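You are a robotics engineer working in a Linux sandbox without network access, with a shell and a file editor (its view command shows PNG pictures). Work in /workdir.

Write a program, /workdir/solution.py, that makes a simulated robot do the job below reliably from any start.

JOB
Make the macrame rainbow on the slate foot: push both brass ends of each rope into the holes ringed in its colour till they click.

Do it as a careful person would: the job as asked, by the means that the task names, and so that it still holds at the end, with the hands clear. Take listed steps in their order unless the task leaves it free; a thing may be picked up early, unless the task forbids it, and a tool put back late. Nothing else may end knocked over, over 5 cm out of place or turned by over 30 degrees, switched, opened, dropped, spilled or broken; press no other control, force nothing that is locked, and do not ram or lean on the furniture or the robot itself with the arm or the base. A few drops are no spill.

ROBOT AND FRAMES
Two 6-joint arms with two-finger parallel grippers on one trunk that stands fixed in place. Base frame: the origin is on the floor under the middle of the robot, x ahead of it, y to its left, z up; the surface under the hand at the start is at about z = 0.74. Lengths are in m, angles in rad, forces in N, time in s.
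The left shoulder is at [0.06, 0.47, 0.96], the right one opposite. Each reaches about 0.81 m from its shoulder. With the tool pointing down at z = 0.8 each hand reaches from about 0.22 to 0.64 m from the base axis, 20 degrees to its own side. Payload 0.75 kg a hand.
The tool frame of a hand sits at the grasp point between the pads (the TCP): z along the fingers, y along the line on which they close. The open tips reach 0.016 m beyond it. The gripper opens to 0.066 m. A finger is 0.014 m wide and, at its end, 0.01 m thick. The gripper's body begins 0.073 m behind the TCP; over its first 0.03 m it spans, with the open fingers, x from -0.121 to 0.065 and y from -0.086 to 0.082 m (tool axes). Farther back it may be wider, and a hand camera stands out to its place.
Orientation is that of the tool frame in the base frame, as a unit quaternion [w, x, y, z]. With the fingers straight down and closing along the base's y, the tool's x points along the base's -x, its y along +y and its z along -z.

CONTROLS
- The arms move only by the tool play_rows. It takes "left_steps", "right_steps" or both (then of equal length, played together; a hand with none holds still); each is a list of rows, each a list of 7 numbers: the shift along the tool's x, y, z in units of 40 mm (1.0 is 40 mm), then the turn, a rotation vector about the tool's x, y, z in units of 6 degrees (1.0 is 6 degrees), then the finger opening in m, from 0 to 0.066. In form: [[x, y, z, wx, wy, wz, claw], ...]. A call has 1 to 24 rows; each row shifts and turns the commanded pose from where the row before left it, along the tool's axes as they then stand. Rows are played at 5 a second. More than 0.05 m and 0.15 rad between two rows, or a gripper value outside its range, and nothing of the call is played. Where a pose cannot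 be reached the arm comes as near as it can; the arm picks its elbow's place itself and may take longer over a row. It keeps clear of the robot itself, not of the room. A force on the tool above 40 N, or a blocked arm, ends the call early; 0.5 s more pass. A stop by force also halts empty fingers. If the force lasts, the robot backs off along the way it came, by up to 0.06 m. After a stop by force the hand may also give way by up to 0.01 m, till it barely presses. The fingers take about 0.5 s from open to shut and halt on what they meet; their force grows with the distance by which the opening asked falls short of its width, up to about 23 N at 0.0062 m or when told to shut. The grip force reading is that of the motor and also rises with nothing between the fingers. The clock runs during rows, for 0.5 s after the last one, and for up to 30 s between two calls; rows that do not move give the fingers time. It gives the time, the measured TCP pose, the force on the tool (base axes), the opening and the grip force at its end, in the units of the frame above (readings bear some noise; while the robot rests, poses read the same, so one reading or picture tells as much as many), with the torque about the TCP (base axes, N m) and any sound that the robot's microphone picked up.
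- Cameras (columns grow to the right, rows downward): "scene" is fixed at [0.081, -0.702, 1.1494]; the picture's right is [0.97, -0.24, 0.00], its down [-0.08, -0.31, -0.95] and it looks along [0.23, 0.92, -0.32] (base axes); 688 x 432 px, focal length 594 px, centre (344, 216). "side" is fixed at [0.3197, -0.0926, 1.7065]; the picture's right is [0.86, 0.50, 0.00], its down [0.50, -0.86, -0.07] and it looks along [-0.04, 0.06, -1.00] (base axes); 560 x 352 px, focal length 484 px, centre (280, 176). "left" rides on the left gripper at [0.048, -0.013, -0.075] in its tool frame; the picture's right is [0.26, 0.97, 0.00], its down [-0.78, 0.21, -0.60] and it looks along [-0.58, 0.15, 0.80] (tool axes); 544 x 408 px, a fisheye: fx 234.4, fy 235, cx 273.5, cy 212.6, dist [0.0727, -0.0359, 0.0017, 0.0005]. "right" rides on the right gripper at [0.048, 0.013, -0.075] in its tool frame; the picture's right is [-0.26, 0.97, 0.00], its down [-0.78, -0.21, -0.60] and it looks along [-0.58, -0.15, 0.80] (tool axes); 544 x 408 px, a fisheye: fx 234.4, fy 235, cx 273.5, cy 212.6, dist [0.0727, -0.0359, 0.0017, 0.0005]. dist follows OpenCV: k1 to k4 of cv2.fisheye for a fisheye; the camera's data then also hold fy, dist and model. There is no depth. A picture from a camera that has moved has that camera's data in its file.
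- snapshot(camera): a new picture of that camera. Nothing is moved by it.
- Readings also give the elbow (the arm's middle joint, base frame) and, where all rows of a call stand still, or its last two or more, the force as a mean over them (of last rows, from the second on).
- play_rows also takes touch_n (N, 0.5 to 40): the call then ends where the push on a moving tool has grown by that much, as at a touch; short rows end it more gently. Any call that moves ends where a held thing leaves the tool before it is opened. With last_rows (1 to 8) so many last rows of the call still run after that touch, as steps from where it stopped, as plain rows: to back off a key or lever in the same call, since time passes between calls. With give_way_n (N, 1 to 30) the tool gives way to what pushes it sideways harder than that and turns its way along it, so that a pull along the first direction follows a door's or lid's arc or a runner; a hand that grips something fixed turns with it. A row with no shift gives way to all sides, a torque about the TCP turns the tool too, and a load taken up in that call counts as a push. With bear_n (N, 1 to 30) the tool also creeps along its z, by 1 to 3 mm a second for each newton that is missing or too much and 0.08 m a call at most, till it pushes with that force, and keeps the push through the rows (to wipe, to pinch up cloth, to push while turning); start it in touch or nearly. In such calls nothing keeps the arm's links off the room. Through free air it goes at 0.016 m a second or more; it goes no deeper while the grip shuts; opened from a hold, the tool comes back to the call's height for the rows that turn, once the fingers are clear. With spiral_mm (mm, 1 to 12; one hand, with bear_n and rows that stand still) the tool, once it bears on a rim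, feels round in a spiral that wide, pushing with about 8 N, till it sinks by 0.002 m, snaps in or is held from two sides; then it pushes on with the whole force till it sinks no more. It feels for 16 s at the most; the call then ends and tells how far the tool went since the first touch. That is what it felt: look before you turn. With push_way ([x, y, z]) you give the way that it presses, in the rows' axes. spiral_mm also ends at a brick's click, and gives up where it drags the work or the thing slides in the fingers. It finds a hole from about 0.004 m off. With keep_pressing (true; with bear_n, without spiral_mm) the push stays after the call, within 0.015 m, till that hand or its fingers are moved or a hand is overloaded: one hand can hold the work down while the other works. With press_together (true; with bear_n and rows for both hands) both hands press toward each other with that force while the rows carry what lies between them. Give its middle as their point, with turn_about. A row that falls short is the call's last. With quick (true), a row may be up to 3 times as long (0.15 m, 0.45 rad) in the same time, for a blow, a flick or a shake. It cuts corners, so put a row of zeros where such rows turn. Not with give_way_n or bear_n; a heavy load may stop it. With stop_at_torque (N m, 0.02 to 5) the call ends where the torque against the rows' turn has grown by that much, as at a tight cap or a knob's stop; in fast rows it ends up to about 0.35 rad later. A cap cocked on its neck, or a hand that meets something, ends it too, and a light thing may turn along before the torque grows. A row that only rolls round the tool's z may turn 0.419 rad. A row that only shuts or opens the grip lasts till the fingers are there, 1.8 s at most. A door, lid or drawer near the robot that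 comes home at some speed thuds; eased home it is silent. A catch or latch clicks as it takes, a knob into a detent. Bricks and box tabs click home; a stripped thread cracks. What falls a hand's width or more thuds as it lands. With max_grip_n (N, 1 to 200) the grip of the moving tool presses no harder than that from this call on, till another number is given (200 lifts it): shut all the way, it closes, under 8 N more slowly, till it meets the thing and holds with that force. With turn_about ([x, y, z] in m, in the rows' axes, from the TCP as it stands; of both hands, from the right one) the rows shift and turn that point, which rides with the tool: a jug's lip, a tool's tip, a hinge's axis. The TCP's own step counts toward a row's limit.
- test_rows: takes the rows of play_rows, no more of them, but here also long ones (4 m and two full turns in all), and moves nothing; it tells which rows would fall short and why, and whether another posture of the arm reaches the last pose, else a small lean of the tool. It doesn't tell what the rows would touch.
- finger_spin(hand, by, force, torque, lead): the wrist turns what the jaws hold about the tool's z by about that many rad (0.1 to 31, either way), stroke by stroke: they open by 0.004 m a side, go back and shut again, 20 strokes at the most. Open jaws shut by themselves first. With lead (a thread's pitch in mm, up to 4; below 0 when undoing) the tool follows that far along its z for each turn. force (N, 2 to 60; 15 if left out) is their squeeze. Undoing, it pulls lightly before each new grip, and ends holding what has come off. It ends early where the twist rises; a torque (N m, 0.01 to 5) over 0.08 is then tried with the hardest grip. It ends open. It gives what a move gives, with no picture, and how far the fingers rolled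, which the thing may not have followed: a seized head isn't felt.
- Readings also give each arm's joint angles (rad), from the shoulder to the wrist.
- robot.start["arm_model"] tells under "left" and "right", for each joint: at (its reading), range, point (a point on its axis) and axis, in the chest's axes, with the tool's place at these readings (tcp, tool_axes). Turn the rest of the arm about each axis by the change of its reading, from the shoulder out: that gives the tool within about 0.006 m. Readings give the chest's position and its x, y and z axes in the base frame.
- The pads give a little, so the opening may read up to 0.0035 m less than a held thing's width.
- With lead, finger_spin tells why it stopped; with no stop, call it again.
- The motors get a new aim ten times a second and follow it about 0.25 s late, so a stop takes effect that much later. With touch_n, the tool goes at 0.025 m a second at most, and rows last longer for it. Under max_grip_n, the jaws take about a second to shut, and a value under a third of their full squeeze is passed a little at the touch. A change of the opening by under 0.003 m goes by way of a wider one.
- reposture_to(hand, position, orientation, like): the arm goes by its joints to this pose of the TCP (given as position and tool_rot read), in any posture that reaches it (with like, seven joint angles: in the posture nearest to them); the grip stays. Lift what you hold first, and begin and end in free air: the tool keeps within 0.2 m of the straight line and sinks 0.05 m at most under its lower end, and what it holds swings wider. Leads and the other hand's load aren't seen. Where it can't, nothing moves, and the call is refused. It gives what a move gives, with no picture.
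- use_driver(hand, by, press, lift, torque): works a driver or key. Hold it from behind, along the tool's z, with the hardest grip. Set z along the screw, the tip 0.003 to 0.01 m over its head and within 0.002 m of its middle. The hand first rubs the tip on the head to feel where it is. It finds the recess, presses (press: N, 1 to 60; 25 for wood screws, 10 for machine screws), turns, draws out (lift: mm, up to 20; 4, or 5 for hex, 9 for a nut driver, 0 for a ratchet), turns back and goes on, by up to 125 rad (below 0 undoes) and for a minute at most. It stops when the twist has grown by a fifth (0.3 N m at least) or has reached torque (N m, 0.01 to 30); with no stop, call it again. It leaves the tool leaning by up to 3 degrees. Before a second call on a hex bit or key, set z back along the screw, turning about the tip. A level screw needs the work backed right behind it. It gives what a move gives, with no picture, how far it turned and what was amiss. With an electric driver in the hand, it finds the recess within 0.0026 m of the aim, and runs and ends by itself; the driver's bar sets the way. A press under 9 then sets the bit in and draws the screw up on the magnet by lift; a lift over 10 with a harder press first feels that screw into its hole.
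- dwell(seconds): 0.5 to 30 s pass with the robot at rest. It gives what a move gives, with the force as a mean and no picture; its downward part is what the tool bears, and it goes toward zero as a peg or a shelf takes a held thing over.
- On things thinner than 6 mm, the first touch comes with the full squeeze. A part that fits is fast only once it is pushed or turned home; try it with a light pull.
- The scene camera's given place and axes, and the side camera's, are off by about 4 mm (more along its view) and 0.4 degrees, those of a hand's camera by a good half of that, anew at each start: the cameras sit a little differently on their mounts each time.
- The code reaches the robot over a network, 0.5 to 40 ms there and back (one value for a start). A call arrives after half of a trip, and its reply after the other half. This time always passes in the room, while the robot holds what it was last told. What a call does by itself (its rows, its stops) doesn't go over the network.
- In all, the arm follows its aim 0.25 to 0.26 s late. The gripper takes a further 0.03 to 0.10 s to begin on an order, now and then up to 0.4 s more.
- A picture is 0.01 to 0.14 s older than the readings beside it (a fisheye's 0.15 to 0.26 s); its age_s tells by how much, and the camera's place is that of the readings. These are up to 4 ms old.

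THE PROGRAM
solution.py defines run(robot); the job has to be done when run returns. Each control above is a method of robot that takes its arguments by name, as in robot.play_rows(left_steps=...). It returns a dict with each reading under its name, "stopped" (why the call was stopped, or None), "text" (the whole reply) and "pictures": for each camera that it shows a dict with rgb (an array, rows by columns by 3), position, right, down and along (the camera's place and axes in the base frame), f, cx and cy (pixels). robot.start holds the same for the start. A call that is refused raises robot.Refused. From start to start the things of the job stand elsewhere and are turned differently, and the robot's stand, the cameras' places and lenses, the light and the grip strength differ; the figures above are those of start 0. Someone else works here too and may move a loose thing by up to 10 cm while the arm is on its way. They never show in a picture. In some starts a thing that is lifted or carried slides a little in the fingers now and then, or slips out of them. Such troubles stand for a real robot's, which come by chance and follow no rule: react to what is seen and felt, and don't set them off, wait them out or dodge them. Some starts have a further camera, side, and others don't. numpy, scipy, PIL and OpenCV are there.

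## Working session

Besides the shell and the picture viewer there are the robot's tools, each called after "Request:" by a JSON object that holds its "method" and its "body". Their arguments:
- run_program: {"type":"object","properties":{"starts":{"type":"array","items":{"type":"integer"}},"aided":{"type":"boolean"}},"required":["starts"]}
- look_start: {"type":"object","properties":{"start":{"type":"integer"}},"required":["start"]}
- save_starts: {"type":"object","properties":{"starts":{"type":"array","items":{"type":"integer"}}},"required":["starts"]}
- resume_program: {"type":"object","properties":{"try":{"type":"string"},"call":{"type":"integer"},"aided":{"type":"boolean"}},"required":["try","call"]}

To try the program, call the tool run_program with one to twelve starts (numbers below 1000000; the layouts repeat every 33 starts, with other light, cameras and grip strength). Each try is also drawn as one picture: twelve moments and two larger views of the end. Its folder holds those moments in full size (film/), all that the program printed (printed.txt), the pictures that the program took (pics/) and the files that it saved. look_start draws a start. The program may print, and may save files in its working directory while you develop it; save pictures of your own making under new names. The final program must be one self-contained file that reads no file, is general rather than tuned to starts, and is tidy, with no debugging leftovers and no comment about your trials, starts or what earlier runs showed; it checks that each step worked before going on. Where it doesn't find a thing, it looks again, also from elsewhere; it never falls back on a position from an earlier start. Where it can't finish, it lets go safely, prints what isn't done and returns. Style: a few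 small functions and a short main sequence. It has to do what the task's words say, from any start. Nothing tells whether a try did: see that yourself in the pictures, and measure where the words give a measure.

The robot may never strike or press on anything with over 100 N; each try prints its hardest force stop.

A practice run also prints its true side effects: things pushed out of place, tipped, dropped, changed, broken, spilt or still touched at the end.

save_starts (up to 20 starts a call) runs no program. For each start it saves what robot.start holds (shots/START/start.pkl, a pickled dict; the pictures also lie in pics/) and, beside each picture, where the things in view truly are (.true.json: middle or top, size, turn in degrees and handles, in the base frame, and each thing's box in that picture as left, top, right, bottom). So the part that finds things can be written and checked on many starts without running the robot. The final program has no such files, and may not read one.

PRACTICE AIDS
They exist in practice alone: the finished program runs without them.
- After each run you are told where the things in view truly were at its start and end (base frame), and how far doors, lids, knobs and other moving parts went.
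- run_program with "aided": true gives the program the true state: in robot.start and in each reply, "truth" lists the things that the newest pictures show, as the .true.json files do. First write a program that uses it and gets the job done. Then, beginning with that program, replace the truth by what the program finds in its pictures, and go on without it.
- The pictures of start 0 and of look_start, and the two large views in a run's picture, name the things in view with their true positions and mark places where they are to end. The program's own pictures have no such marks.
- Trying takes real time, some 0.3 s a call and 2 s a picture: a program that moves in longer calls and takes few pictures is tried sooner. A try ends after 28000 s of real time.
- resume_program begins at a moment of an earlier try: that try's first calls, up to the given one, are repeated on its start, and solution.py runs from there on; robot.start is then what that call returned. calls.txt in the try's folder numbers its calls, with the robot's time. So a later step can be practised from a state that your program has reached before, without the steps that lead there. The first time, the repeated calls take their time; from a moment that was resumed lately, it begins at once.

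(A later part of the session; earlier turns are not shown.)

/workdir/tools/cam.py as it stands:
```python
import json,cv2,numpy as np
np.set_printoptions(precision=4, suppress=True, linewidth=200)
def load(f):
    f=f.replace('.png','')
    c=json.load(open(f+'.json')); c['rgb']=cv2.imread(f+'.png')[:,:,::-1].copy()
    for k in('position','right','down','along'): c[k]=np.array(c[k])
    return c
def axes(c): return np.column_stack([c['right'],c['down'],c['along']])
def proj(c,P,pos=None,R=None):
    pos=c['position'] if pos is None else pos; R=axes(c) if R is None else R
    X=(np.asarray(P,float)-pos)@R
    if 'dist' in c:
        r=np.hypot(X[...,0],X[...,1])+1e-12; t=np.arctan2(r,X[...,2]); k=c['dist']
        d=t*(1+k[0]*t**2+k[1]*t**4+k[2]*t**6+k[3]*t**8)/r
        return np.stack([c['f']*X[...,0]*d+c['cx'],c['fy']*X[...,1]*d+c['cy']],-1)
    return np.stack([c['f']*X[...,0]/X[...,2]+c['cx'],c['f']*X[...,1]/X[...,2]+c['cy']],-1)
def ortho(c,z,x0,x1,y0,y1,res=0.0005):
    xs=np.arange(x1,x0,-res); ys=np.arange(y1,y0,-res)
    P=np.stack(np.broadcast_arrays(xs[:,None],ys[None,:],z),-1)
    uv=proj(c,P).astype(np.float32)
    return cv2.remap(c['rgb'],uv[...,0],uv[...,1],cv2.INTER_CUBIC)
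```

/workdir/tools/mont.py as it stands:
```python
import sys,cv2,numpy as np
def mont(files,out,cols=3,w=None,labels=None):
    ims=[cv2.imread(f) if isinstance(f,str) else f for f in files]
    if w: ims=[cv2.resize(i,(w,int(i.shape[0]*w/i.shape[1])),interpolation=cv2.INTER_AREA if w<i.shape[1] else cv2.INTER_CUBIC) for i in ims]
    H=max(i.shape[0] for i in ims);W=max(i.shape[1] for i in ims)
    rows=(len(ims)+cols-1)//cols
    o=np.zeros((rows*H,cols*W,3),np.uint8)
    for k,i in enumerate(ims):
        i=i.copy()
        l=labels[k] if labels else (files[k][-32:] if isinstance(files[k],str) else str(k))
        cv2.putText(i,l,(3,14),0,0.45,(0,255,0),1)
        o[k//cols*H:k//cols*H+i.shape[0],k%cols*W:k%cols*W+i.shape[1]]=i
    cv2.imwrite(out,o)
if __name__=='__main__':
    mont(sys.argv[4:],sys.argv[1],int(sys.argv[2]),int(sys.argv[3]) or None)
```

View /workdir/view/a.png

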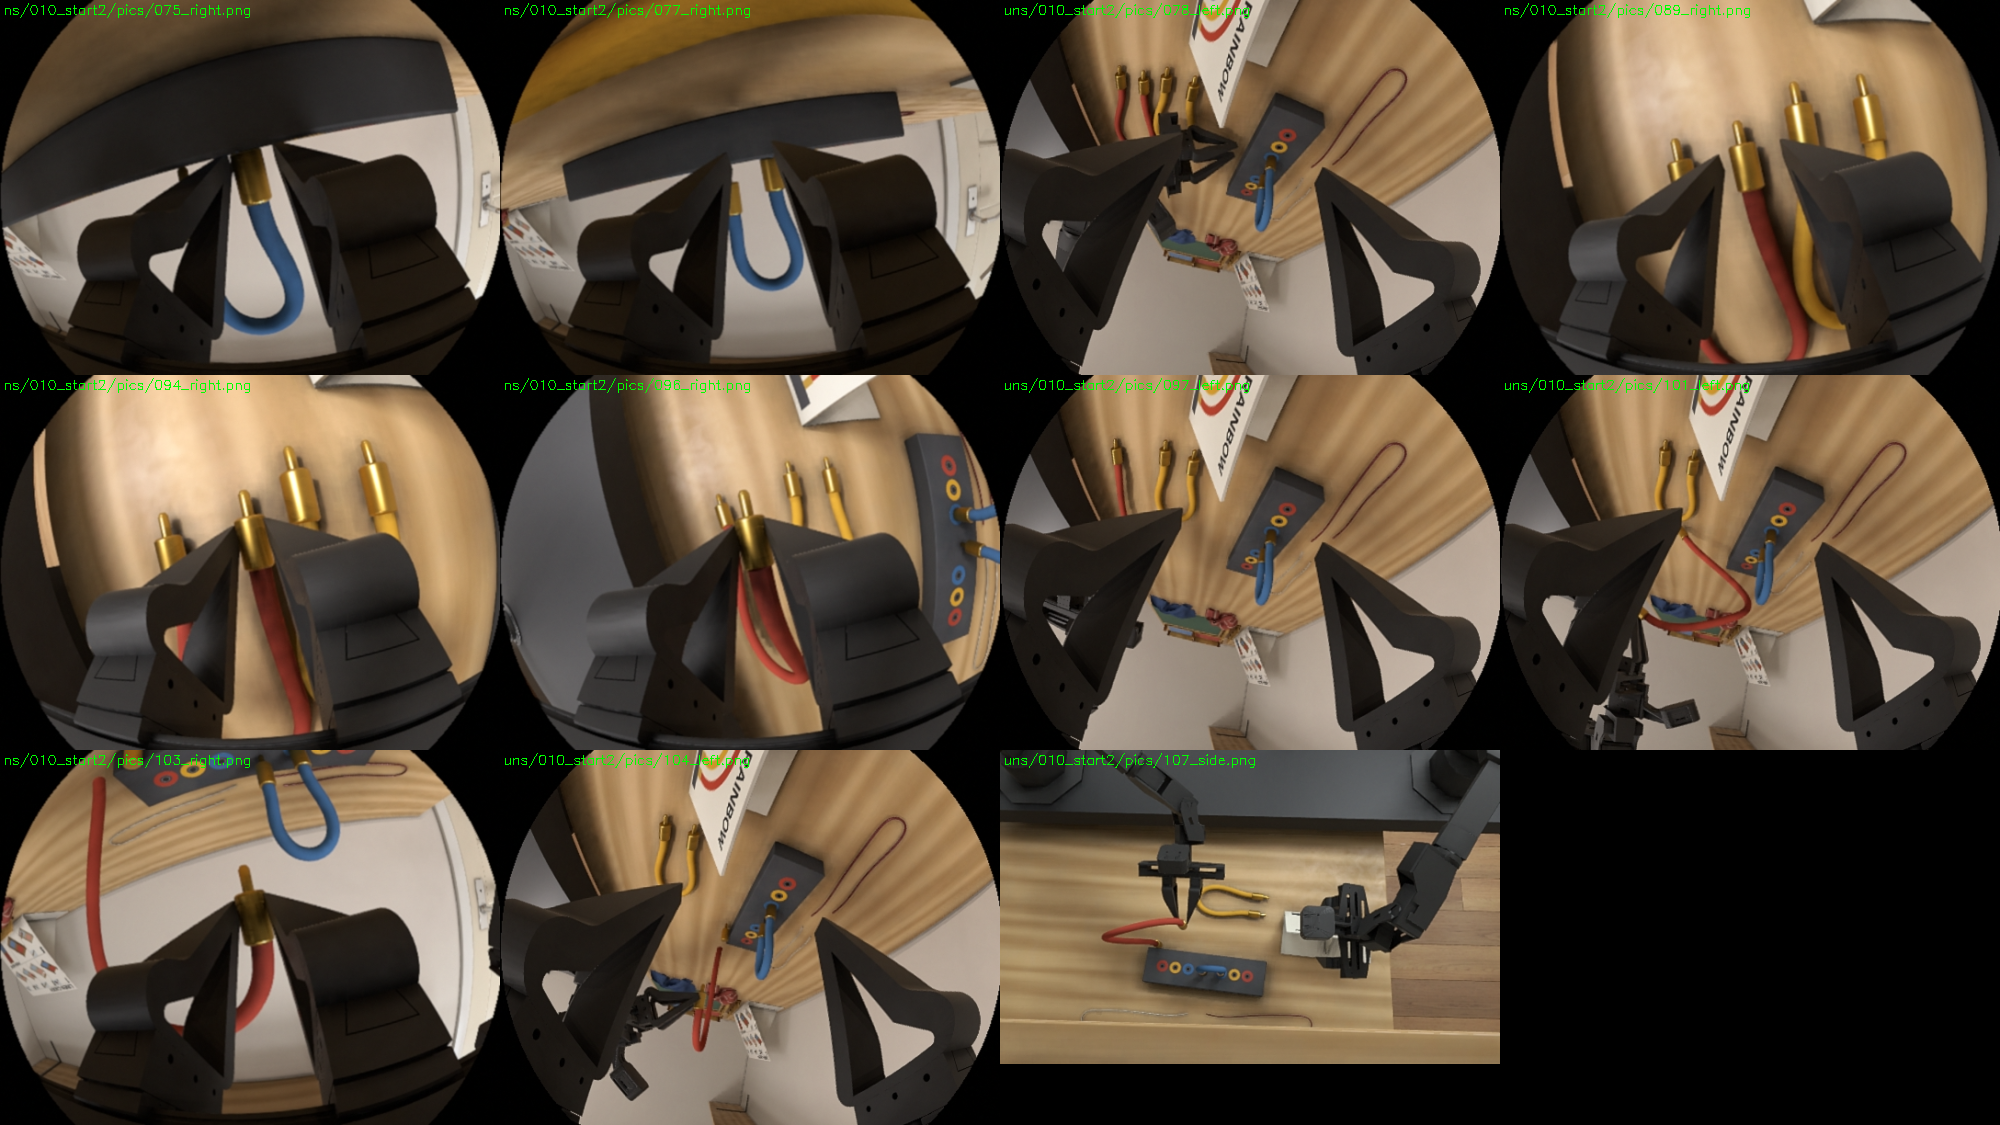

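```bash
cd /workdir; cat > dev/lib1.py <<'E'
import time, pickle, json
import numpy as np, cv2
from scipy.spatial.transform import Rotation as Rot
np.set_printoptions(precision=4, suppress=True, linewidth=200)
def qmat(q): return Rot.from_quat([q[1],q[2],q[3],q[0]]).as_matrix()
def matq(R): q=Rot.from_matrix(R).as_quat(); return [float(q[3]),*map(float,q[:3])]
def unit(v): v=np.asarray(v,float); return v/np.linalg.norm(v)
def frame(z,y):
    z=unit(z); y=unit(np.asarray(y,float)-z*np.dot(y,z)); return np.column_stack([np.cross(y,z),y,z])
def lean(head,tilt,flip=False):
    h,t=np.radians(head),np.radians(tilt)
    z=[np.cos(h)*np.sin(t),np.sin(h)*np.sin(t),-np.cos(t)]
    y=np.array([-np.sin(h),np.cos(h),0])*(-1 if flip else 1)
    return frame(z,y)
def Ry(a): return Rot.from_rotvec([0,a,0]).as_matrix()
def Rz(a): return Rot.from_rotvec([0,0,a]).as_matrix()
UP,FORE,HAND,BEND=0.30594,0.3,0.1997,0.19740
def fk(q,s):
    S=np.array([0.06,-0.47*s,0.96]); A=Rz(s*q[0]); B=A@Ry(q[1]+q[2]); R=B@Rz(s*q[3])@Ry(q[4])@Rz(s*q[5])
    return S+(A@Ry(q[1]+BEND))[:,2]*UP+B[:,2]*FORE+R[:,2]*HAND,R
def ik(p,R,s):
    w=p-R[:,2]*HAND-[0.06,-0.47*s,0.96]; d=np.linalg.norm(w)
    if d>UP+FORE-0.004: return None
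    az=np.arctan2(w[1],w[0]); down=np.arccos(w[2]/d)
    a=down-np.arccos((UP**2+d*d-FORE**2)/(2*UP*d)); b=down+np.arccos((FORE**2+d*d-UP**2)/(2*FORE*d))
    M=(Rz(az)@Ry(b)).T@R
    return np.array([s*az,a-BEND,b-a+BEND,s*np.arctan2(M[1,2],M[0,2]),np.arccos(M[2,2]),s*np.arctan2(M[2,1],-M[2,0])])
LOG=[]
class Arm:
    def __init__(s,robot,side):
        s.robot=robot; s.side=side; s.s=1 if side=='right' else -1; s.read(robot.start); s.cp,s.cR=s.p.copy(),s.R.copy(); s.claw=0.066
    def read(s,r):
        s.r=r; s.p=np.array(r[s.side+'_position']); s.R=qmat(r[s.side+'_tool_rot']); s.q=np.delete(r[s.side+'_joint angles'],2)
        s.f=np.array(r.get(s.side+'_mean force',r[s.side+'_ft_force'])); s.op=r[s.side+'_opening']; s.tq=np.array(r[s.side+'_ft_torque'])
    def play(s,poses,hold=0,**kw):
        rows=[]
        for p,R in poses:
            rows.append([float(x) for x in (*(s.cR.T@(p-s.cp)/0.04),*(Rot.from_matrix(s.cR.T@R).as_rotvec()/np.radians(6)),s.claw)]); s.cp,s.cR=p,R
        rows+=[[0,0,0,0,0,0,s.claw]]*hold
        for i in range(0,len(rows),24):
            r=s.robot.play_rows(**{s.side+'_steps':rows[i:i+24]},**kw); s.read(r)
            if r['stopped']: print('STOP',r['stopped']); break
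        print(s.side,'t',r['time_s'],'p',s.p,'err',((s.p-s.cp)*1000).round(1),np.degrees(Rot.from_matrix(s.R@s.cR.T).as_rotvec()).round(1),'f',s.f.round(1),'op',s.op,extra(r))
        return r
    def go(s,p,R=None,claw=None,step=0.03,turn=0.12,**kw):
        p=np.array(p,float); R=s.cR if R is None else R
        if claw is not None: s.claw=claw
        rv=Rot.from_matrix(s.cR.T@R).as_rotvec()
        n=int(max(1,np.ceil(np.linalg.norm(p-s.cp)/step),np.ceil(np.linalg.norm(rv)/turn)))
        return s.play([(s.cp+(p-s.cp)*k/n,s.cR@Rot.from_rotvec(rv*k/n).as_matrix()) for k in range(1,n+1)],**kw)
    def joints(s,p,R,**kw):
        q0,q1=ik(s.cp,s.cR,s.s),ik(np.array(p,float),R,s.s)
        for n in range(1,200):
            ps=[fk(q0+(q1-q0)*k/n,s.s) for k in range(n+1)]
            if all(np.linalg.norm(a[0]-b[0])<0.035 and Rot.from_matrix(a[1].T@b[1]).magnitude()<0.14 for a,b in zip(ps,ps[1:])): break
        return s.play(ps[1:],**kw)
    def fine(s,p,R=None,n=3,tol=0.001,**kw):
        p=np.array(p,float); R=s.R if R is None else R
        for i in range(n):
            r=s.go(s.cp+p-s.p,R@s.R.T@s.cR,**kw)
            if np.linalg.norm(s.p-p)<tol or r['stopped']: break
        return r
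    def shot(s,tag=''):
        r=s.robot.snapshot(camera=s.side); c=r['pictures'][s.side]
        LOG.append(dict(tag=tag,side=s.side,cam=c,p=s.p,R=s.R,q=s.q,f=s.f,tq=s.tq,cp=s.cp,cR=s.cR,op=s.op,truth=r.get('truth')))
        return r
def save(): pickle.dump(LOG,open('log.pkl','wb'))
def truth(r,name): return [t for t in r.get('truth',[]) if t['name']==name]
def ends(r,c): return [(np.array(t['centre']),t['tilt'],t['yaw']) for t in truth(r,c+' rope brass end')]
def extra(r): return {k:v for k,v in r.items() if v and not k.startswith(('left','right_','chest','right j','text','head','time','truth','pict'))}
def snap(robot,*cams):
    for c in cams: r=robot.snapshot(camera=c)
    return r
def state(robot,c,*cams):
    r=snap(robot,*cams); print(c,ends(r,c),[(t['centre'],t['top_z']) for t in truth(r,c+' rope')]); return r
E
cat > dev/e1.py <<'E'
def run(robot):
    A=Arm(robot,'right'); L=Arm(robot,'left')
    L.go([0.30,0.42,1.08],lean(0,0))
    F=np.array(truth(robot.start,'slate rainbow foot')[0]['centre'])
    rng=np.random.default_rng(int(F[0]*1000))
    A.claw=0.066; n=0
    while n<36:
        kind=n//12
        if kind==0: p=np.array([rng.uniform(0.33,0.46),rng.uniform(-0.22,0.0),rng.uniform(0.82,0.92)]); R=lean(rng.uniform(60,120),rng.uniform(10,28),True)
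        if kind==1: p=np.array([rng.uniform(0.38,0.52),rng.uniform(-0.25,0.0),rng.uniform(0.83,0.92)]); R=lean(rng.uniform(-30,70),rng.uniform(0,25))
        if kind==2: p=F+[rng.uniform(-0.04,0.01),rng.uniform(-0.1,0.07),rng.uniform(0.08,0.14)]; R=lean(rng.uniform(0,40),rng.uniform(35,62))
        q=ik(p,R,1)
        if q is None or q[4]<0.3 or abs(q[5])>2.9 or q[2]<0.5 or p[1]>F[1]+0.075: continue
        if n%12==0: A.go(A.cp*[1,1,0]+[0,0,0.96])
        if n%12==0: A.joints([0.36,-0.2,0.96],R)
        A.joints(p,R,hold=2); A.shot(); n+=1
    r=robot.reposture_to(hand='right',position=[0.4,-0.2,0.95],orientation=matq(lean(0,0)),like=list(np.insert(ik(np.array([0.4,-0.2,0.95]),lean(0,0),1),2,0)))
    print(r['time_s'],r['right_position'],extra(r))
    r=robot.reposture_to(hand='right',position=[0.4,-0.2,0.955],orientation=matq(lean(0,0)),like=list(np.insert(ik(np.array([0.4,-0.2,0.95]),lean(0,0),1),2,0)))
    print(r['time_s'],r['right_position'],extra(r))
    save()
E
cat dev/lib1.py dev/e1.py > solution.py; python3 - <<'E'
exec(open('dev/lib1.py').read())
for q,p,s in (([1.033,0.984,1.29,-1.506,0.892,2.126],[0.5008,-0.033,0.7943],1),([0.642,0.707,1.679,0.757,0.55,1.649],[0.4238,-0.1084,0.7553],1),([0.545,0.447,1.396,0.421,1.11,-1.178],[0.4613,0.1411,0.9432],-1)):
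    P,R=fk(q,s); print(P-p,matq(R),ik(P,R,s))
E
```

```text
[ 0.0003 -0.0003 -0.0009] [0.5270237355685102, 0.006831695388217905, 0.8498121388878588, -0.0043172542638145375] [ 1.033  0.984  1.29  -1.506  0.892  2.126]
[-0.0001 -0.0002 -0.0005] [-0.165117836403989, 0.7030948919786757, 0.6679713349517111, 0.17946578687200784] [0.642 0.707 1.679 0.757 0.55  1.649]
[ 0.0007 -0.0003 -0.0004] [0.14821947905445626, 0.6900065748226635, 0.690912021001723, -0.15672425455441255] [ 0.545  0.447  1.396  0.421  1.11  -1.178]
```

Request:
{"method": "run_program", "body": {"starts": [2,5,7,13], "aided": true}}

```text
start 2: the program ran to its end; ended at 84 s after 81 calls; force stops 0; side effects: none; picture: runs/011_start2/film.png
truly, at the start (base frame, m): blue rope middle [0.397, -0.155, 0.747]; blue rope brass end middle [0.382, -0.094, 0.748], turned -115.0 degrees; blue rope brass end middle [0.421, -0.096, 0.748], turned 177.0 degrees; yellow rope middle [0.346, -0.049, 0.747]; yellow rope brass end middle [0.338, 0.036, 0.748], turned -24.0 degrees; yellow rope brass end middle [0.377, 0.03, 0.748], turned 175.0 degrees; red rope middle [0.267, -0.077, 0.747]; red rope brass end middle [0.262, 0.028, 0.748], turned -3.0 degrees; red rope brass end middle [0.301, 0.025, 0.748], turned 174.0 degrees; rainbow picture card middle [0.425, 0.189, 0.803], turned -95.0 degrees; slate rainbow foot middle [0.512, -0.08, 0.756], turned -96.0 degrees; maroon cord middle [0.616, 0.048, 0.741]
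truly, at the end (base frame, m): blue rope middle [0.397, -0.155, 0.747]; blue rope brass end middle [0.382, -0.094, 0.748], turned -115.0 degrees; blue rope brass end middle [0.421, -0.096, 0.748], turned 177.0 degrees; yellow rope middle [0.346, -0.049, 0.747]; yellow rope brass end middle [0.338, 0.036, 0.748], turned -24.0 degrees; yellow rope brass end middle [0.377, 0.03, 0.748], turned 175.0 degrees; red rope middle [0.267, -0.077, 0.747]; red rope brass end middle [0.262, 0.028, 0.748], turned -3.0 degrees; red rope brass end middle [0.301, 0.025, 0.748], turned 174.0 degrees; slate rainbow foot middle [0.512, -0.08, 0.756], turned -96.0 degrees; white cord middle [0.616, -0.238, 0.741]; maroon cord middle [0.616, 0.048, 0.741]; rainbow picture card middle [0.425, 0.189, 0.803], turned -95.0 degrees
 op 0.066 {}
right t 44.4 p [ 0.5013 -0.103   0.8736] err [-2.6  1.8 -2.2] [ 0.   0.6 -0.1] f [-9.6 -7.2 -0.2] op 0.066 {}
right t 46.1 p [ 0.4411 -0.0892  0.851 ] err [ -0.   -1.2 -10.2] [-0.5  1.1  0.3] f [ 8.9  8.4 -2.1] op 0.066 {}
right t 47.9 p [ 0.4231 -0.1812  0.8272] err [-1.9  1.8 -3.1] [-0.2  0.7  0.1] f [ 6.2  5.5 -3.1] op 0.066 {}
right t 50.1 p [ 0.5056 -0.2258  0.8576] err [-3.9  2.5  0.6] [0.1 0.6 0.6] f [-8.2 -4.7  0.5] op 0.066 {}
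right t 52.5 p [ 0.4681 -0.1856  0.881 ] err [ 0.9 -2.3 -6. ] [-0.3  0.9 -0.4] f [ 8.7  5.5 -1.9] op 0.066 {}
right t 55.4 p [ 0.4278 -0.0705  0.9092] err [-1.5 -1.5 -0.8] [-0.1  0.5  0.2] f [-7.5 -9.7 -1.2] op 0.066 {}
right t 57.0 p [ 0.483  -0.1198  0.888 ] err [-1.2 -1.3  0.7] [-0.1  0.4  0.1] f [-8.9 -7.9 -0.7] op 0.066 {}
right t 58.9 p [ 0.4531 -0.0701  0.8762] err [  0.7   0.7 -10.2] [-0.8  0.8 -0.3] f [ 9.  11.  -1.3] op 0.066 {}
right t 60.0 p [ 0.4516 -0.0714  0.9455] err [ -0.8  -0.6 -14.5] [-1.2  1.2 -0.4] f [-0.4 -0.7 -3.1] op 0.066 {}
right t 62.2 p [ 0.3606 -0.194   0.9618] err [0.6 6.  1.8] [ 0.1  0.5 -0.3] f [ 3.3  4.2 -0.8] op 0.066 {}
right t 64.5 p [ 0.5028 -0.0465  0.8924] err [-3.9  0.4 -2.4] [-0.1  0.4  0.1] f [-6.3 -6.2  1.3] op 0.066 {}
right t 66.3 p [ 0.509  -0.0404  0.842 ] err [ 0.7 -3.9  0.8] [-0.2  0.4 -0.3] f [-4.8 -7.1  3.1] op 0.066 {}
right t 67.9 p [ 0.5185 -0.0655  0.878 ] err [-0.8  0.2 -9.5] [-0.8  1.  -0.2] f [ 5.6  6.6 -3.7] op 0.066 {}
right t 69.6 p [ 0.4848 -0.0813  0.8698] err [  0.3  -4.  -14.4] [-1.2  1.3 -0.2] f [-1.  -1.  -3.8] op 0.066 {}
right t 71.2 p [ 0.5169 -0.0676  0.8856] err [-2.8 -0.2 -2.9] [-0.2  0.6 -0.1] f [-5.9 -6.   0.1] op 0.066 {}
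right t 72.8 p [ 0.5167 -0.0874  0.8754] err [ 2.3  0.5 -9.7] [-0.5  0.8 -0.1] f [ 6.4  6.4 -4.3] op 0.066 {}
right t 74.1 p [ 0.5163 -0.0965  0.8478] err [ 0.3 -3.   0.2] [-0.3  0.1 -0.1] f [-4.7 -6.4  2.4] op 0.066 {}
right t 75.5 p [ 0.4941 -0.0317  0.8719] err [-3.8 -0.6  1.6] [-0.   0.4  0.1] f [-4.8 -6.8  2.3] op 0.066 {}
right t 77.0 p [ 0.5199 -0.1176  0.8697] err [-1.3  4.6 -6.4] [-0.2  0.9 -0.3] f [ 5.2  6.1 -4.4] op 0.066 {}
right t 78.4 p [ 0.5023 -0.1439  0.8899] err [-2.7  5.6 -6. ] [-0.2  0.7 -0. ] f [ 5.5  6.4 -3.4] op 0.066 {}
right t 80.2 p [ 0.4902 -0.0979  0.85  ] err [1.2 2.5 7.1] [ 0.6 -0.1  0.1] f [1.5 1.4 2.5] op 0.066 {}
right t 81.9 p [ 0.5157 -0.0403  0.8886] err [-4.6 -3.9 -5.4] [-0.4  0.8  0.1] f [-4.5 -4.9 -0.2] op 0.066 {}
83.7 [0.399, -0.1987, 0.9365] {}
84.4 [0.3961, -0.2007, 0.9383] {}

start 5: the program ran to its end; ended at 82 s after 81 calls; force stops 0; side effects: none; picture: runs/011_start5/film.png
truly, at the start (base frame, m): blue rope middle [0.395, -0.128, 0.747]; blue rope brass end middle [0.351, -0.082, 0.748], turned 24.0 degrees; blue rope brass end middle [0.388, -0.065, 0.748], turned -154.0 degrees; yellow rope middle [0.29, -0.044, 0.747]; yellow rope brass end middle [0.277, 0.042, 0.748], turned -17.0 degrees; yellow rope brass end middle [0.316, 0.034, 0.748], turned 170.0 degrees; red rope middle [0.219, -0.093, 0.747]; red rope brass end middle [0.199, 0.009, 0.748], turned 8.0 degrees; red rope brass end middle [0.238, 0.014, 0.748], turned -173.0 degrees; rainbow picture card middle [0.466, 0.168, 0.803], turned -96.0 degrees; slate rainbow foot middle [0.488, -0.136, 0.756], turned -96.0 degrees; maroon cord middle [0.616, 0.048, 0.741]; white cord middle [0.616, -0.238, 0.741]
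truly, at the end (base frame, m): blue rope middle [0.395, -0.128, 0.747]; blue rope brass end middle [0.351, -0.082, 0.748], turned 24.0 degrees; blue rope brass end middle [0.388, -0.065, 0.748], turned -154.0 degrees; yellow rope middle [0.29, -0.044, 0.747]; yellow rope brass end middle [0.277, 0.042, 0.748], turned -17.0 degrees; yellow rope brass end middle [0.316, 0.034, 0.748], turned 170.0 degrees; red rope middle [0.219, -0.093, 0.747]; red rope brass end middle [0.199, 0.009, 0.748], turned 8.0 degrees; red rope brass end middle [0.238, 0.014, 0.748], turned -173.0 degrees; slate rainbow foot middle [0.488, -0.136, 0.756], turned -96.0 degrees; white cord middle [0.616, -0.238, 0.741]; maroon cord middle [0.616, 0.048, 0.741]; rainbow picture card middle [0.466, 0.168, 0.803], turned -96.0 degrees
p [ 0.3939 -0.0917  0.848 ] err [ 1.9  0.  -4.7] [-0.7  0.5 -0.2] f [ 5.   6.4 -2.8] op 0.0661 {}
right t 43.0 p [ 0.443  -0.0925  0.8593] err [-3.2  0.3  0.5] [-0.2  0.2  0.5] f [-6.9 -7.5  0.6] op 0.0661 {}
right t 45.3 p [ 0.3875 -0.1987  0.8294] err [-0.6  0.9 -1.6] [-0.3  0.2  0.2] f [ 3.8  4.8 -3.4] op 0.0661 {}
right t 47.0 p [ 0.3873 -0.192   0.8712] err [-0.6 -5.1  1.3] [-0.1 -0.1 -0. ] f [-4.3 -5.3  1.1] op 0.0661 {}
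right t 49.0 p [ 0.4895 -0.0901  0.8611] err [ 0.5 -2.  -0.1] [-0.3  0.4 -0.2] f [-5.7 -7.3  0.8] op 0.0661 {}
right t 51.1 p [ 0.4073 -0.2322  0.8717] err [-1.3  3.2 -4. ] [-0.3  0.3 -0.3] f [ 5.4  5.  -1.7] op 0.0661 {}
right t 52.7 p [ 0.4446 -0.1608  0.8906] err [-1.8 -2.1  1.4] [-0.2  0.2 -0.6] f [-5.5 -4.6  0. ] op 0.0661 {}
right t 55.3 p [ 0.4843 -0.1709  0.8925] err [-1.3 -3.6  0.7] [-0.2  0.  -0.4] f [-6.7 -6.9 -0.1] op 0.0661 {}
right t 56.4 p [ 0.485  -0.1699  0.9481] err [ -0.6  -2.6 -11.9] [-1.1  1.2 -0.4] f [ 0.5 -0.5 -4. ] op 0.0661 {}
right t 58.6 p [ 0.3625 -0.2007  0.9629] err [ 2.5 -0.7  2.9] [-0.3  0.  -0.7] f [ 5.6  4.2 -0.2] op 0.0661 {}
right t 60.9 p [ 0.4668 -0.067   0.8394] err [-5.9  0.   0.7] [-0.6 -0.   0.2] f [-4.4 -5.1  2.3] op 0.0661 {}
right t 62.9 p [ 0.4815 -0.1729  0.8339] err [-0.   2.8 -5.4] [-0.5  0.7  0. ] f [ 4.   5.2 -4.6] op 0.0661 {}
right t 64.2 p [ 0.4687 -0.1655  0.8443] err [-3.2 -0.3 -9.8] [-0.9  0.6 -0. ] f [-1.1 -0.1 -4.5] op 0.0661 {}
right t 65.4 p [ 0.4814 -0.1537  0.8376] err [-2.1  0.1  1.1] [-0.1  0.1 -0. ] f [-5.  -4.4  1.8] op 0.0661 {}
right t 66.9 p [ 0.4752 -0.2231  0.8764] err [ 0.7  3.  -6.2] [-0.3  0.4  0.4] f [ 4.5  4.8 -3.3] op 0.0661 {}
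right t 68.5 p [ 0.4954 -0.1434  0.8702] err [ 3.4 -5.   2.1] [-0.5  0.  -0.4] f [-4.4 -4.   3. ] op 0.0661 {}
right t 69.8 p [ 0.493  -0.1024  0.8557] err [ 0.5 -2.3  0.8] [-0.1  0.1  0. ] f [-5.  -5.5  2.1] op 0.0661 {}
right t 71.6 p [ 0.4831 -0.2214  0.8937] err [-0.8  0.5 -1.4] [-0.4  0.5 -0. ] f [ 4.9  5.  -2.6] op 0.0661 {}
right t 73.5 p [ 0.4588 -0.0733  0.8575] err [-1.1 -0.5  1.2] [-0.4 -0.2 -0.1] f [-2.9 -5.1  2.8] op 0.0661 {}
right t 75.5 p [ 0.4921 -0.2203  0.8491] err [-2.4  3.  -2.8] [-0.1  0.5  0.2] f [ 5.1  4.4 -4.2] op 0.0661 {}
right t 77.7 p [ 0.4487 -0.1337  0.8466] err [ 0.5 -5.1  0.7] [-0.1  0.1 -0.5] f [-4.9 -4.9  1.8] op 0.0661 {}
right t 79.0 p [ 0.4863 -0.1374  0.8691] err [-2.7 -2.4  0.6] [-0.3  0.3  0.3] f [-4.9 -5.2  2.3] op 0.0661 {}
80.8 [0.3949, -0.2015, 0.9324] {}
81.6 [0.3946, -0.2011, 0.9368] {}

start 7: the program ran to its end; ended at 80 s after 81 calls; force stops 1, the hardest at 40 N; side effects: none; picture: runs/011_start7/film.png
truly, at the start (base frame, m): blue rope middle [0.413, -0.144, 0.747]; blue rope brass end middle [0.391, -0.085, 0.748], turned 179.0 degrees; blue rope brass end middle [0.431, -0.083, 0.748], turned -178.0 degrees; yellow rope middle [0.354, -0.096, 0.748]; yellow rope brass end middle [0.337, -0.013, 0.748], turned 180.0 degrees; yellow rope brass end middle [0.377, -0.012, 0.748], turned -179.0 degrees; red rope middle [0.293, -0.159, 0.747]; red rope brass end middle [0.256, -0.063, 0.748], turned 20.0 degrees; red rope brass end middle [0.294, -0.05, 0.748], turned -159.0 degrees; rainbow picture card middle [0.456, 0.158, 0.803], turned -92.0 degrees; slate rainbow foot middle [0.515, -0.139, 0.756], turned -100.0 degrees; white cord middle [0.666, -0.288, 0.741]
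truly, at the end (base frame, m): blue rope middle [0.413, -0.144, 0.747]; blue rope brass end middle [0.391, -0.085, 0.748], turned 179.0 degrees; blue rope brass end middle [0.431, -0.083, 0.748], turned -178.0 degrees; yellow rope middle [0.354, -0.096, 0.748]; yellow rope brass end middle [0.337, -0.013, 0.748], turned 180.0 degrees; yellow rope brass end middle [0.377, -0.012, 0.748], turned -179.0 degrees; red rope middle [0.293, -0.159, 0.747]; red rope brass end middle [0.256, -0.063, 0.748], turned 20.0 degrees; red rope brass end middle [0.294, -0.05, 0.748], turned -159.0 degrees; slate rainbow foot middle [0.516, -0.138, 0.756], turned -100.0 degrees; white cord middle [0.666, -0.288, 0.741]; maroon cord middle [0.666, -0.002, 0.741]; rainbow picture card middle [0.456, 0.158, 0.803], turned -92.0 degrees
.7 -0.2] f [ 6.4  3.7 -2.9] op 0.0662 {}
right t 53.0 p [ 0.468  -0.1781  0.8827] err [ 0.4 -2.9  1.1] [-0.5 -0.1  0.2] f [-6.3 -5.5  0.2] op 0.0662 {}
right t 54.1 p [ 0.4667 -0.1783  0.9471] err [ -0.9  -3.1 -12.9] [-1.4  0.8 -0.6] f [ 0.9 -0.4 -3.6] op 0.0662 {}
right t 56.5 p [ 0.362  -0.201   0.9563] err [ 2.  -1.  -3.7] [-0.8 -0.3 -0.8] f [ 2.4  5.5 -0.4] op 0.0662 {}
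right t 58.4 p [ 0.4907 -0.1448  0.8828] err [-2.1 -2.6  0. ] [-0.3 -0.1  0. ] f [-3.8 -3.9  2. ] op 0.0662 {}
right t 59.7 p [ 0.4812 -0.1369  0.8511] err [ 1.3 -4.6  0.7] [-0.3 -0.2 -0.1] f [-4.4 -5.2  1.4] op 0.0662 {}
right t 61.3 p [ 0.4935 -0.2124  0.8746] err [ 2.  -0.7 -6.2] [-0.8  0.4 -0. ] f [ 4.3  4.2 -3.7] op 0.0662 {}
right t 62.6 p [ 0.483  -0.1708  0.8448] err [ 3.5 -4.2 -1.4] [-0.1 -0.2 -0.2] f [-3.6 -4.6  1.6] op 0.0662 {}
right t 64.0 p [ 0.504  -0.217   0.8357] err [ 3.3  0.2 -7.7] [-0.4  0.4  0.1] f [ 4.5  3.7 -4. ] op 0.0662 {}
right t 65.7 p [ 0.5131 -0.1065  0.8402] err [-2.5 -5.6 -0.5] [-0.3 -0.  -0.1] f [-5.3 -5.1  1.8] op 0.0662 {}
right t 66.8 p [ 0.4967 -0.1122  0.8573] err [-1.3 -2.1 -9.7] [-1.2  0.4  0. ] f [ 5.3  5.  -4. ] op 0.0662 {}
right t 68.0 p [ 0.498  -0.1168  0.8766] err [-2.8  1.6 -8.4] [-1.1  0.5  0.3] f [ 4.7  6.  -3.5] op 0.0662 {}
right t 69.3 p [ 0.4988 -0.1413  0.8559] err [-0.9  4.3  7.2] [ 0.2 -0.5  0.4] f [0.1 0.4 2.1] op 0.0662 {}
STOP stopped in row 11 (right hand): the force on the tool passed its limit at 40 N (the readings are from after the stop); the commanded pose is now the measured one
right t 72.0 p [ 0.4379 -0.2154  0.7946] err [-83.9 -11.8 -51.2] [-15.6  32.9  -5.4] f [-4.  -2.7  1.1] op 0.0662 {'stopped': 'stopped in row 11 (right hand): the force on the tool passed its limit at 40 N (the readings are from after the stop); the commanded pose is now the measured one', 'stops so far': '1, the hardest at 40 N', 'stopped in row 11 (right hand)': 'the force on the tool passed its limit at 40 N (the readings are from after the stop); the commanded pose is now the measured one'}
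right t 75.1 p [ 0.4304 -0.1374  0.7841] err [-75.2 -14.5 -64.9] [-15.5  32.6  -5.8] f [-4.6 -5.3  1.9] op 0.0662 {'stops so far': '1, the hardest at 40 N'}
right t 77.3 p [ 0.4072 -0.1885  0.8113] err [-69.4  -6.1 -42.3] [-16.3  33.2  -5.7] f [ 4.8  5.2 -3.6] op 0.0662 {'stops so far': '1, the hardest at 40 N'}
78.8 [0.396, -0.2019, 0.9328] {'stops so far': '1, the hardest at 40 N'}
79.5 [0.3953, -0.2024, 0.938] {'stops so far': '1, the hardest at 40 N'}

start 13: the program ran to its end; ended at 84 s after 81 calls; force stops 0; side effects: none; picture: runs/011_start13/film.png
truly, at the start (base frame, m): blue rope middle [0.382, -0.002, 0.747]; blue rope brass end middle [0.338, 0.044, 0.748], turned 24.0 degrees; blue rope brass end middle [0.374, 0.062, 0.748], turned -154.0 degrees; yellow rope middle [0.291, -0.096, 0.747]; yellow rope brass end middle [0.284, -0.012, 0.748], turned -18.0 degrees; yellow rope brass end middle [0.323, -0.017, 0.748], turned 175.0 degrees; red rope middle [0.198, -0.035, 0.747]; red rope brass end middle [0.217, 0.069, 0.748], turned -19.0 degrees; red rope brass end middle [0.254, 0.054, 0.748], turned 158.0 degrees; rainbow picture card middle [0.464, 0.206, 0.803], turned -94.0 degrees; slate rainbow foot middle [0.46, -0.058, 0.756], turned -84.0 degrees; maroon cord middle [0.616, 0.048, 0.741]; white cord middle [0.616, -0.238, 0.741]
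truly, at the end (base frame, m): blue rope middle [0.382, -0.002, 0.747]; blue rope brass end middle [0.338, 0.044, 0.748], turned 24.0 degrees; blue rope brass end middle [0.374, 0.062, 0.748], turned -154.0 degrees; yellow rope middle [0.291, -0.096, 0.747]; yellow rope brass end middle [0.284, -0.012, 0.748], turned -18.0 degrees; yellow rope brass end middle [0.323, -0.017, 0.748], turned 175.0 degrees; red rope middle [0.198, -0.035, 0.747]; red rope brass end middle [0.217, 0.069, 0.748], turned -19.0 degrees; red rope brass end middle [0.254, 0.054, 0.748], turned 158.0 degrees; slate rainbow foot middle [0.46, -0.058, 0.756], turned -84.0 degrees; white cord middle [0.616, -0.238, 0.741]; maroon cord middle [0.616, 0.048, 0.741]; rainbow picture card middle [0.464, 0.206, 0.803], turned -94.0 degrees
ht t 46.3 p [ 0.3838 -0.0467  0.9099] err [-0.5 -2.5  1.2] [-0.1  0.1 -0.1] f [-5.7 -8.4 -0.4] op 0.0659 {}
right t 47.9 p [ 0.4156 -0.021   0.8315] err [-2.1 -2.4  1.3] [-0.3 -0.  -0.1] f [ -8.2 -10.    0.2] op 0.0659 {}
right t 50.0 p [ 0.4379 -0.1791  0.8733] err [-2.4  1.6 -4.8] [-0.2  0.8 -0.2] f [ 6.1  5.1 -2.1] op 0.0659 {}
right t 51.8 p [ 0.4986 -0.1008  0.8765] err [-0.6 -1.2  1.6] [-0.1  0.5  0. ] f [-7.2 -7.5  0.2] op 0.0659 {}
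right t 53.5 p [ 0.4425 -0.1883  0.8485] err [-1.1  3.3 -5.5] [-0.2  0.5 -0.3] f [ 5.3  5.  -2.4] op 0.0659 {}
right t 55.7 p [ 0.3835 -0.2423  0.8949] err [ 1.9  0.4 -3.3] [-0.   0.4 -0.2] f [ 5.7  4.3 -1. ] op 0.0659 {}
right t 57.0 p [ 0.4201 -0.2308  0.8743] err [-3.7  1.4  1.2] [ 0.1  0.1 -0.2] f [-5.7 -4.  -0.1] op 0.0659 {}
right t 58.7 p [ 0.4177 -0.1356  0.9183] err [-1.6 -2.6 -0.6] [ 0.2  0.2 -0.4] f [-6.2 -6.  -0.5] op 0.0659 {}
right t 59.7 p [ 0.4185 -0.1354  0.9476] err [ -0.8  -2.4 -12.4] [-1.   1.  -0.6] f [-0.1  0.3 -3.8] op 0.0659 {}
right t 61.2 p [ 0.3617 -0.2001  0.9585] err [ 1.7 -0.1 -1.5] [ 0.1  0.4 -0.8] f [ 5.3  4.3 -0.3] op 0.0659 {}
right t 63.7 p [0.4448 0.0009 0.8844] err [-0.1 -2.5  0.4] [-0.3  0.3 -0.4] f [-4.7 -8.2  0.5] op 0.0659 {}
right t 65.1 p [ 0.4423 -0.0404  0.8476] err [-0.6  1.2 -8.7] [-1.   0.4 -0.1] f [ 5.   7.3 -3.4] op 0.0659 {}
right t 66.6 p [ 0.4467 -0.008   0.8924] err [3.5 0.4 3.3] [ 0.3  0.  -0.3] f [1.2 1.4 1.3] op 0.0659 {}
right t 68.4 p [ 0.4423 -0.0982  0.8531] err [-2.1  1.8 -5.4] [-0.3  0.4 -0.2] f [ 3.7  5.  -4.8] op 0.0659 {}
right t 70.1 p [ 0.4678 -0.1197  0.8837] err [ -1.3  -4.1 -11. ] [-0.9  1.2 -0.3] f [ 0.  -0.  -4.3] op 0.0659 {}
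right t 71.9 p [ 0.428  -0.025   0.8394] err [ 1.9 -2.9  1.1] [ 0.1 -0.  -0.5] f [-4.1 -6.5  1.6] op 0.0659 {}
right t 73.4 p [ 0.4689 -0.011   0.8859] err [0.9 3.  4.5] [ 0.3 -0.2 -0. ] f [0.8 2.1 2.2] op 0.0659 {}
right t 75.2 p [ 0.4475 -0.0955  0.8395] err [-0.   1.8 -5.3] [-0.4  0.4 -0.1] f [ 4.   5.6 -4.6] op 0.0659 {}
right t 76.5 p [ 0.4233 -0.1405  0.8468] err [ 0.3  3.  -4.4] [-0.3  0.8  0.2] f [ 3.3  4.6 -4.1] op 0.0659 {}
right t 78.1 p [ 0.4564 -0.1504  0.8534] err [ 0.9 -2.9  2.3] [ 0.2 -0.  -0.8] f [-3.8 -4.8  1.9] op 0.0659 {}
right t 79.6 p [ 0.464  -0.0837  0.8403] err [-0.7 -2.9  1.6] [ 0.1  0.3 -0. ] f [-3.6 -5.8  2.3] op 0.0659 {}
right t 81.0 p [ 0.437  -0.088   0.8664] err [ 1.1 -2.6 -6.3] [-0.4  0.3 -0.7] f [ 4.2  6.  -3.8] op 0.0659 {}
83.3 [0.3945, -0.202, 0.9319] {}
84.1 [0.3948, -0.2018, 0.9367] {}
```

```bash
cd /workdir; ls runs/011_start2; python3 - <<'E'
import sys,glob,cv2,pickle,numpy as np; sys.path.insert(0,'tools')
from mont import mont
from cam import *
ims=[]
L=[pickle.load(open(f'runs/011_start{s}/log.pkl','rb'))[k]['cam']['rgb'] for s,k in((5,3),(7,5),(13,14))]+[load('runs/007_start2/pics/055_right')['rgb']]
for rgb in L:
    l=np.log(cv2.GaussianBlur(rgb.astype(np.float32),(0,0),0.6)+6)
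    a=l[...,0]-l[...,1]; b=l[...,1]-l[...,2]
    ims+=[rgb[:,:,::-1],cv2.applyColorMap(np.clip(a*150+80,0,255).astype(np.uint8),cv2.COLORMAP_TURBO),cv2.applyColorMap(np.clip(b*150+50,0,255).astype(np.uint8),cv2.COLORMAP_TURBO)]
mont(ims,'view/a.png',3,544)
E
```

```text
calls.txt
film
film.png
log.pkl
pics
printed.txt
solution.py
```

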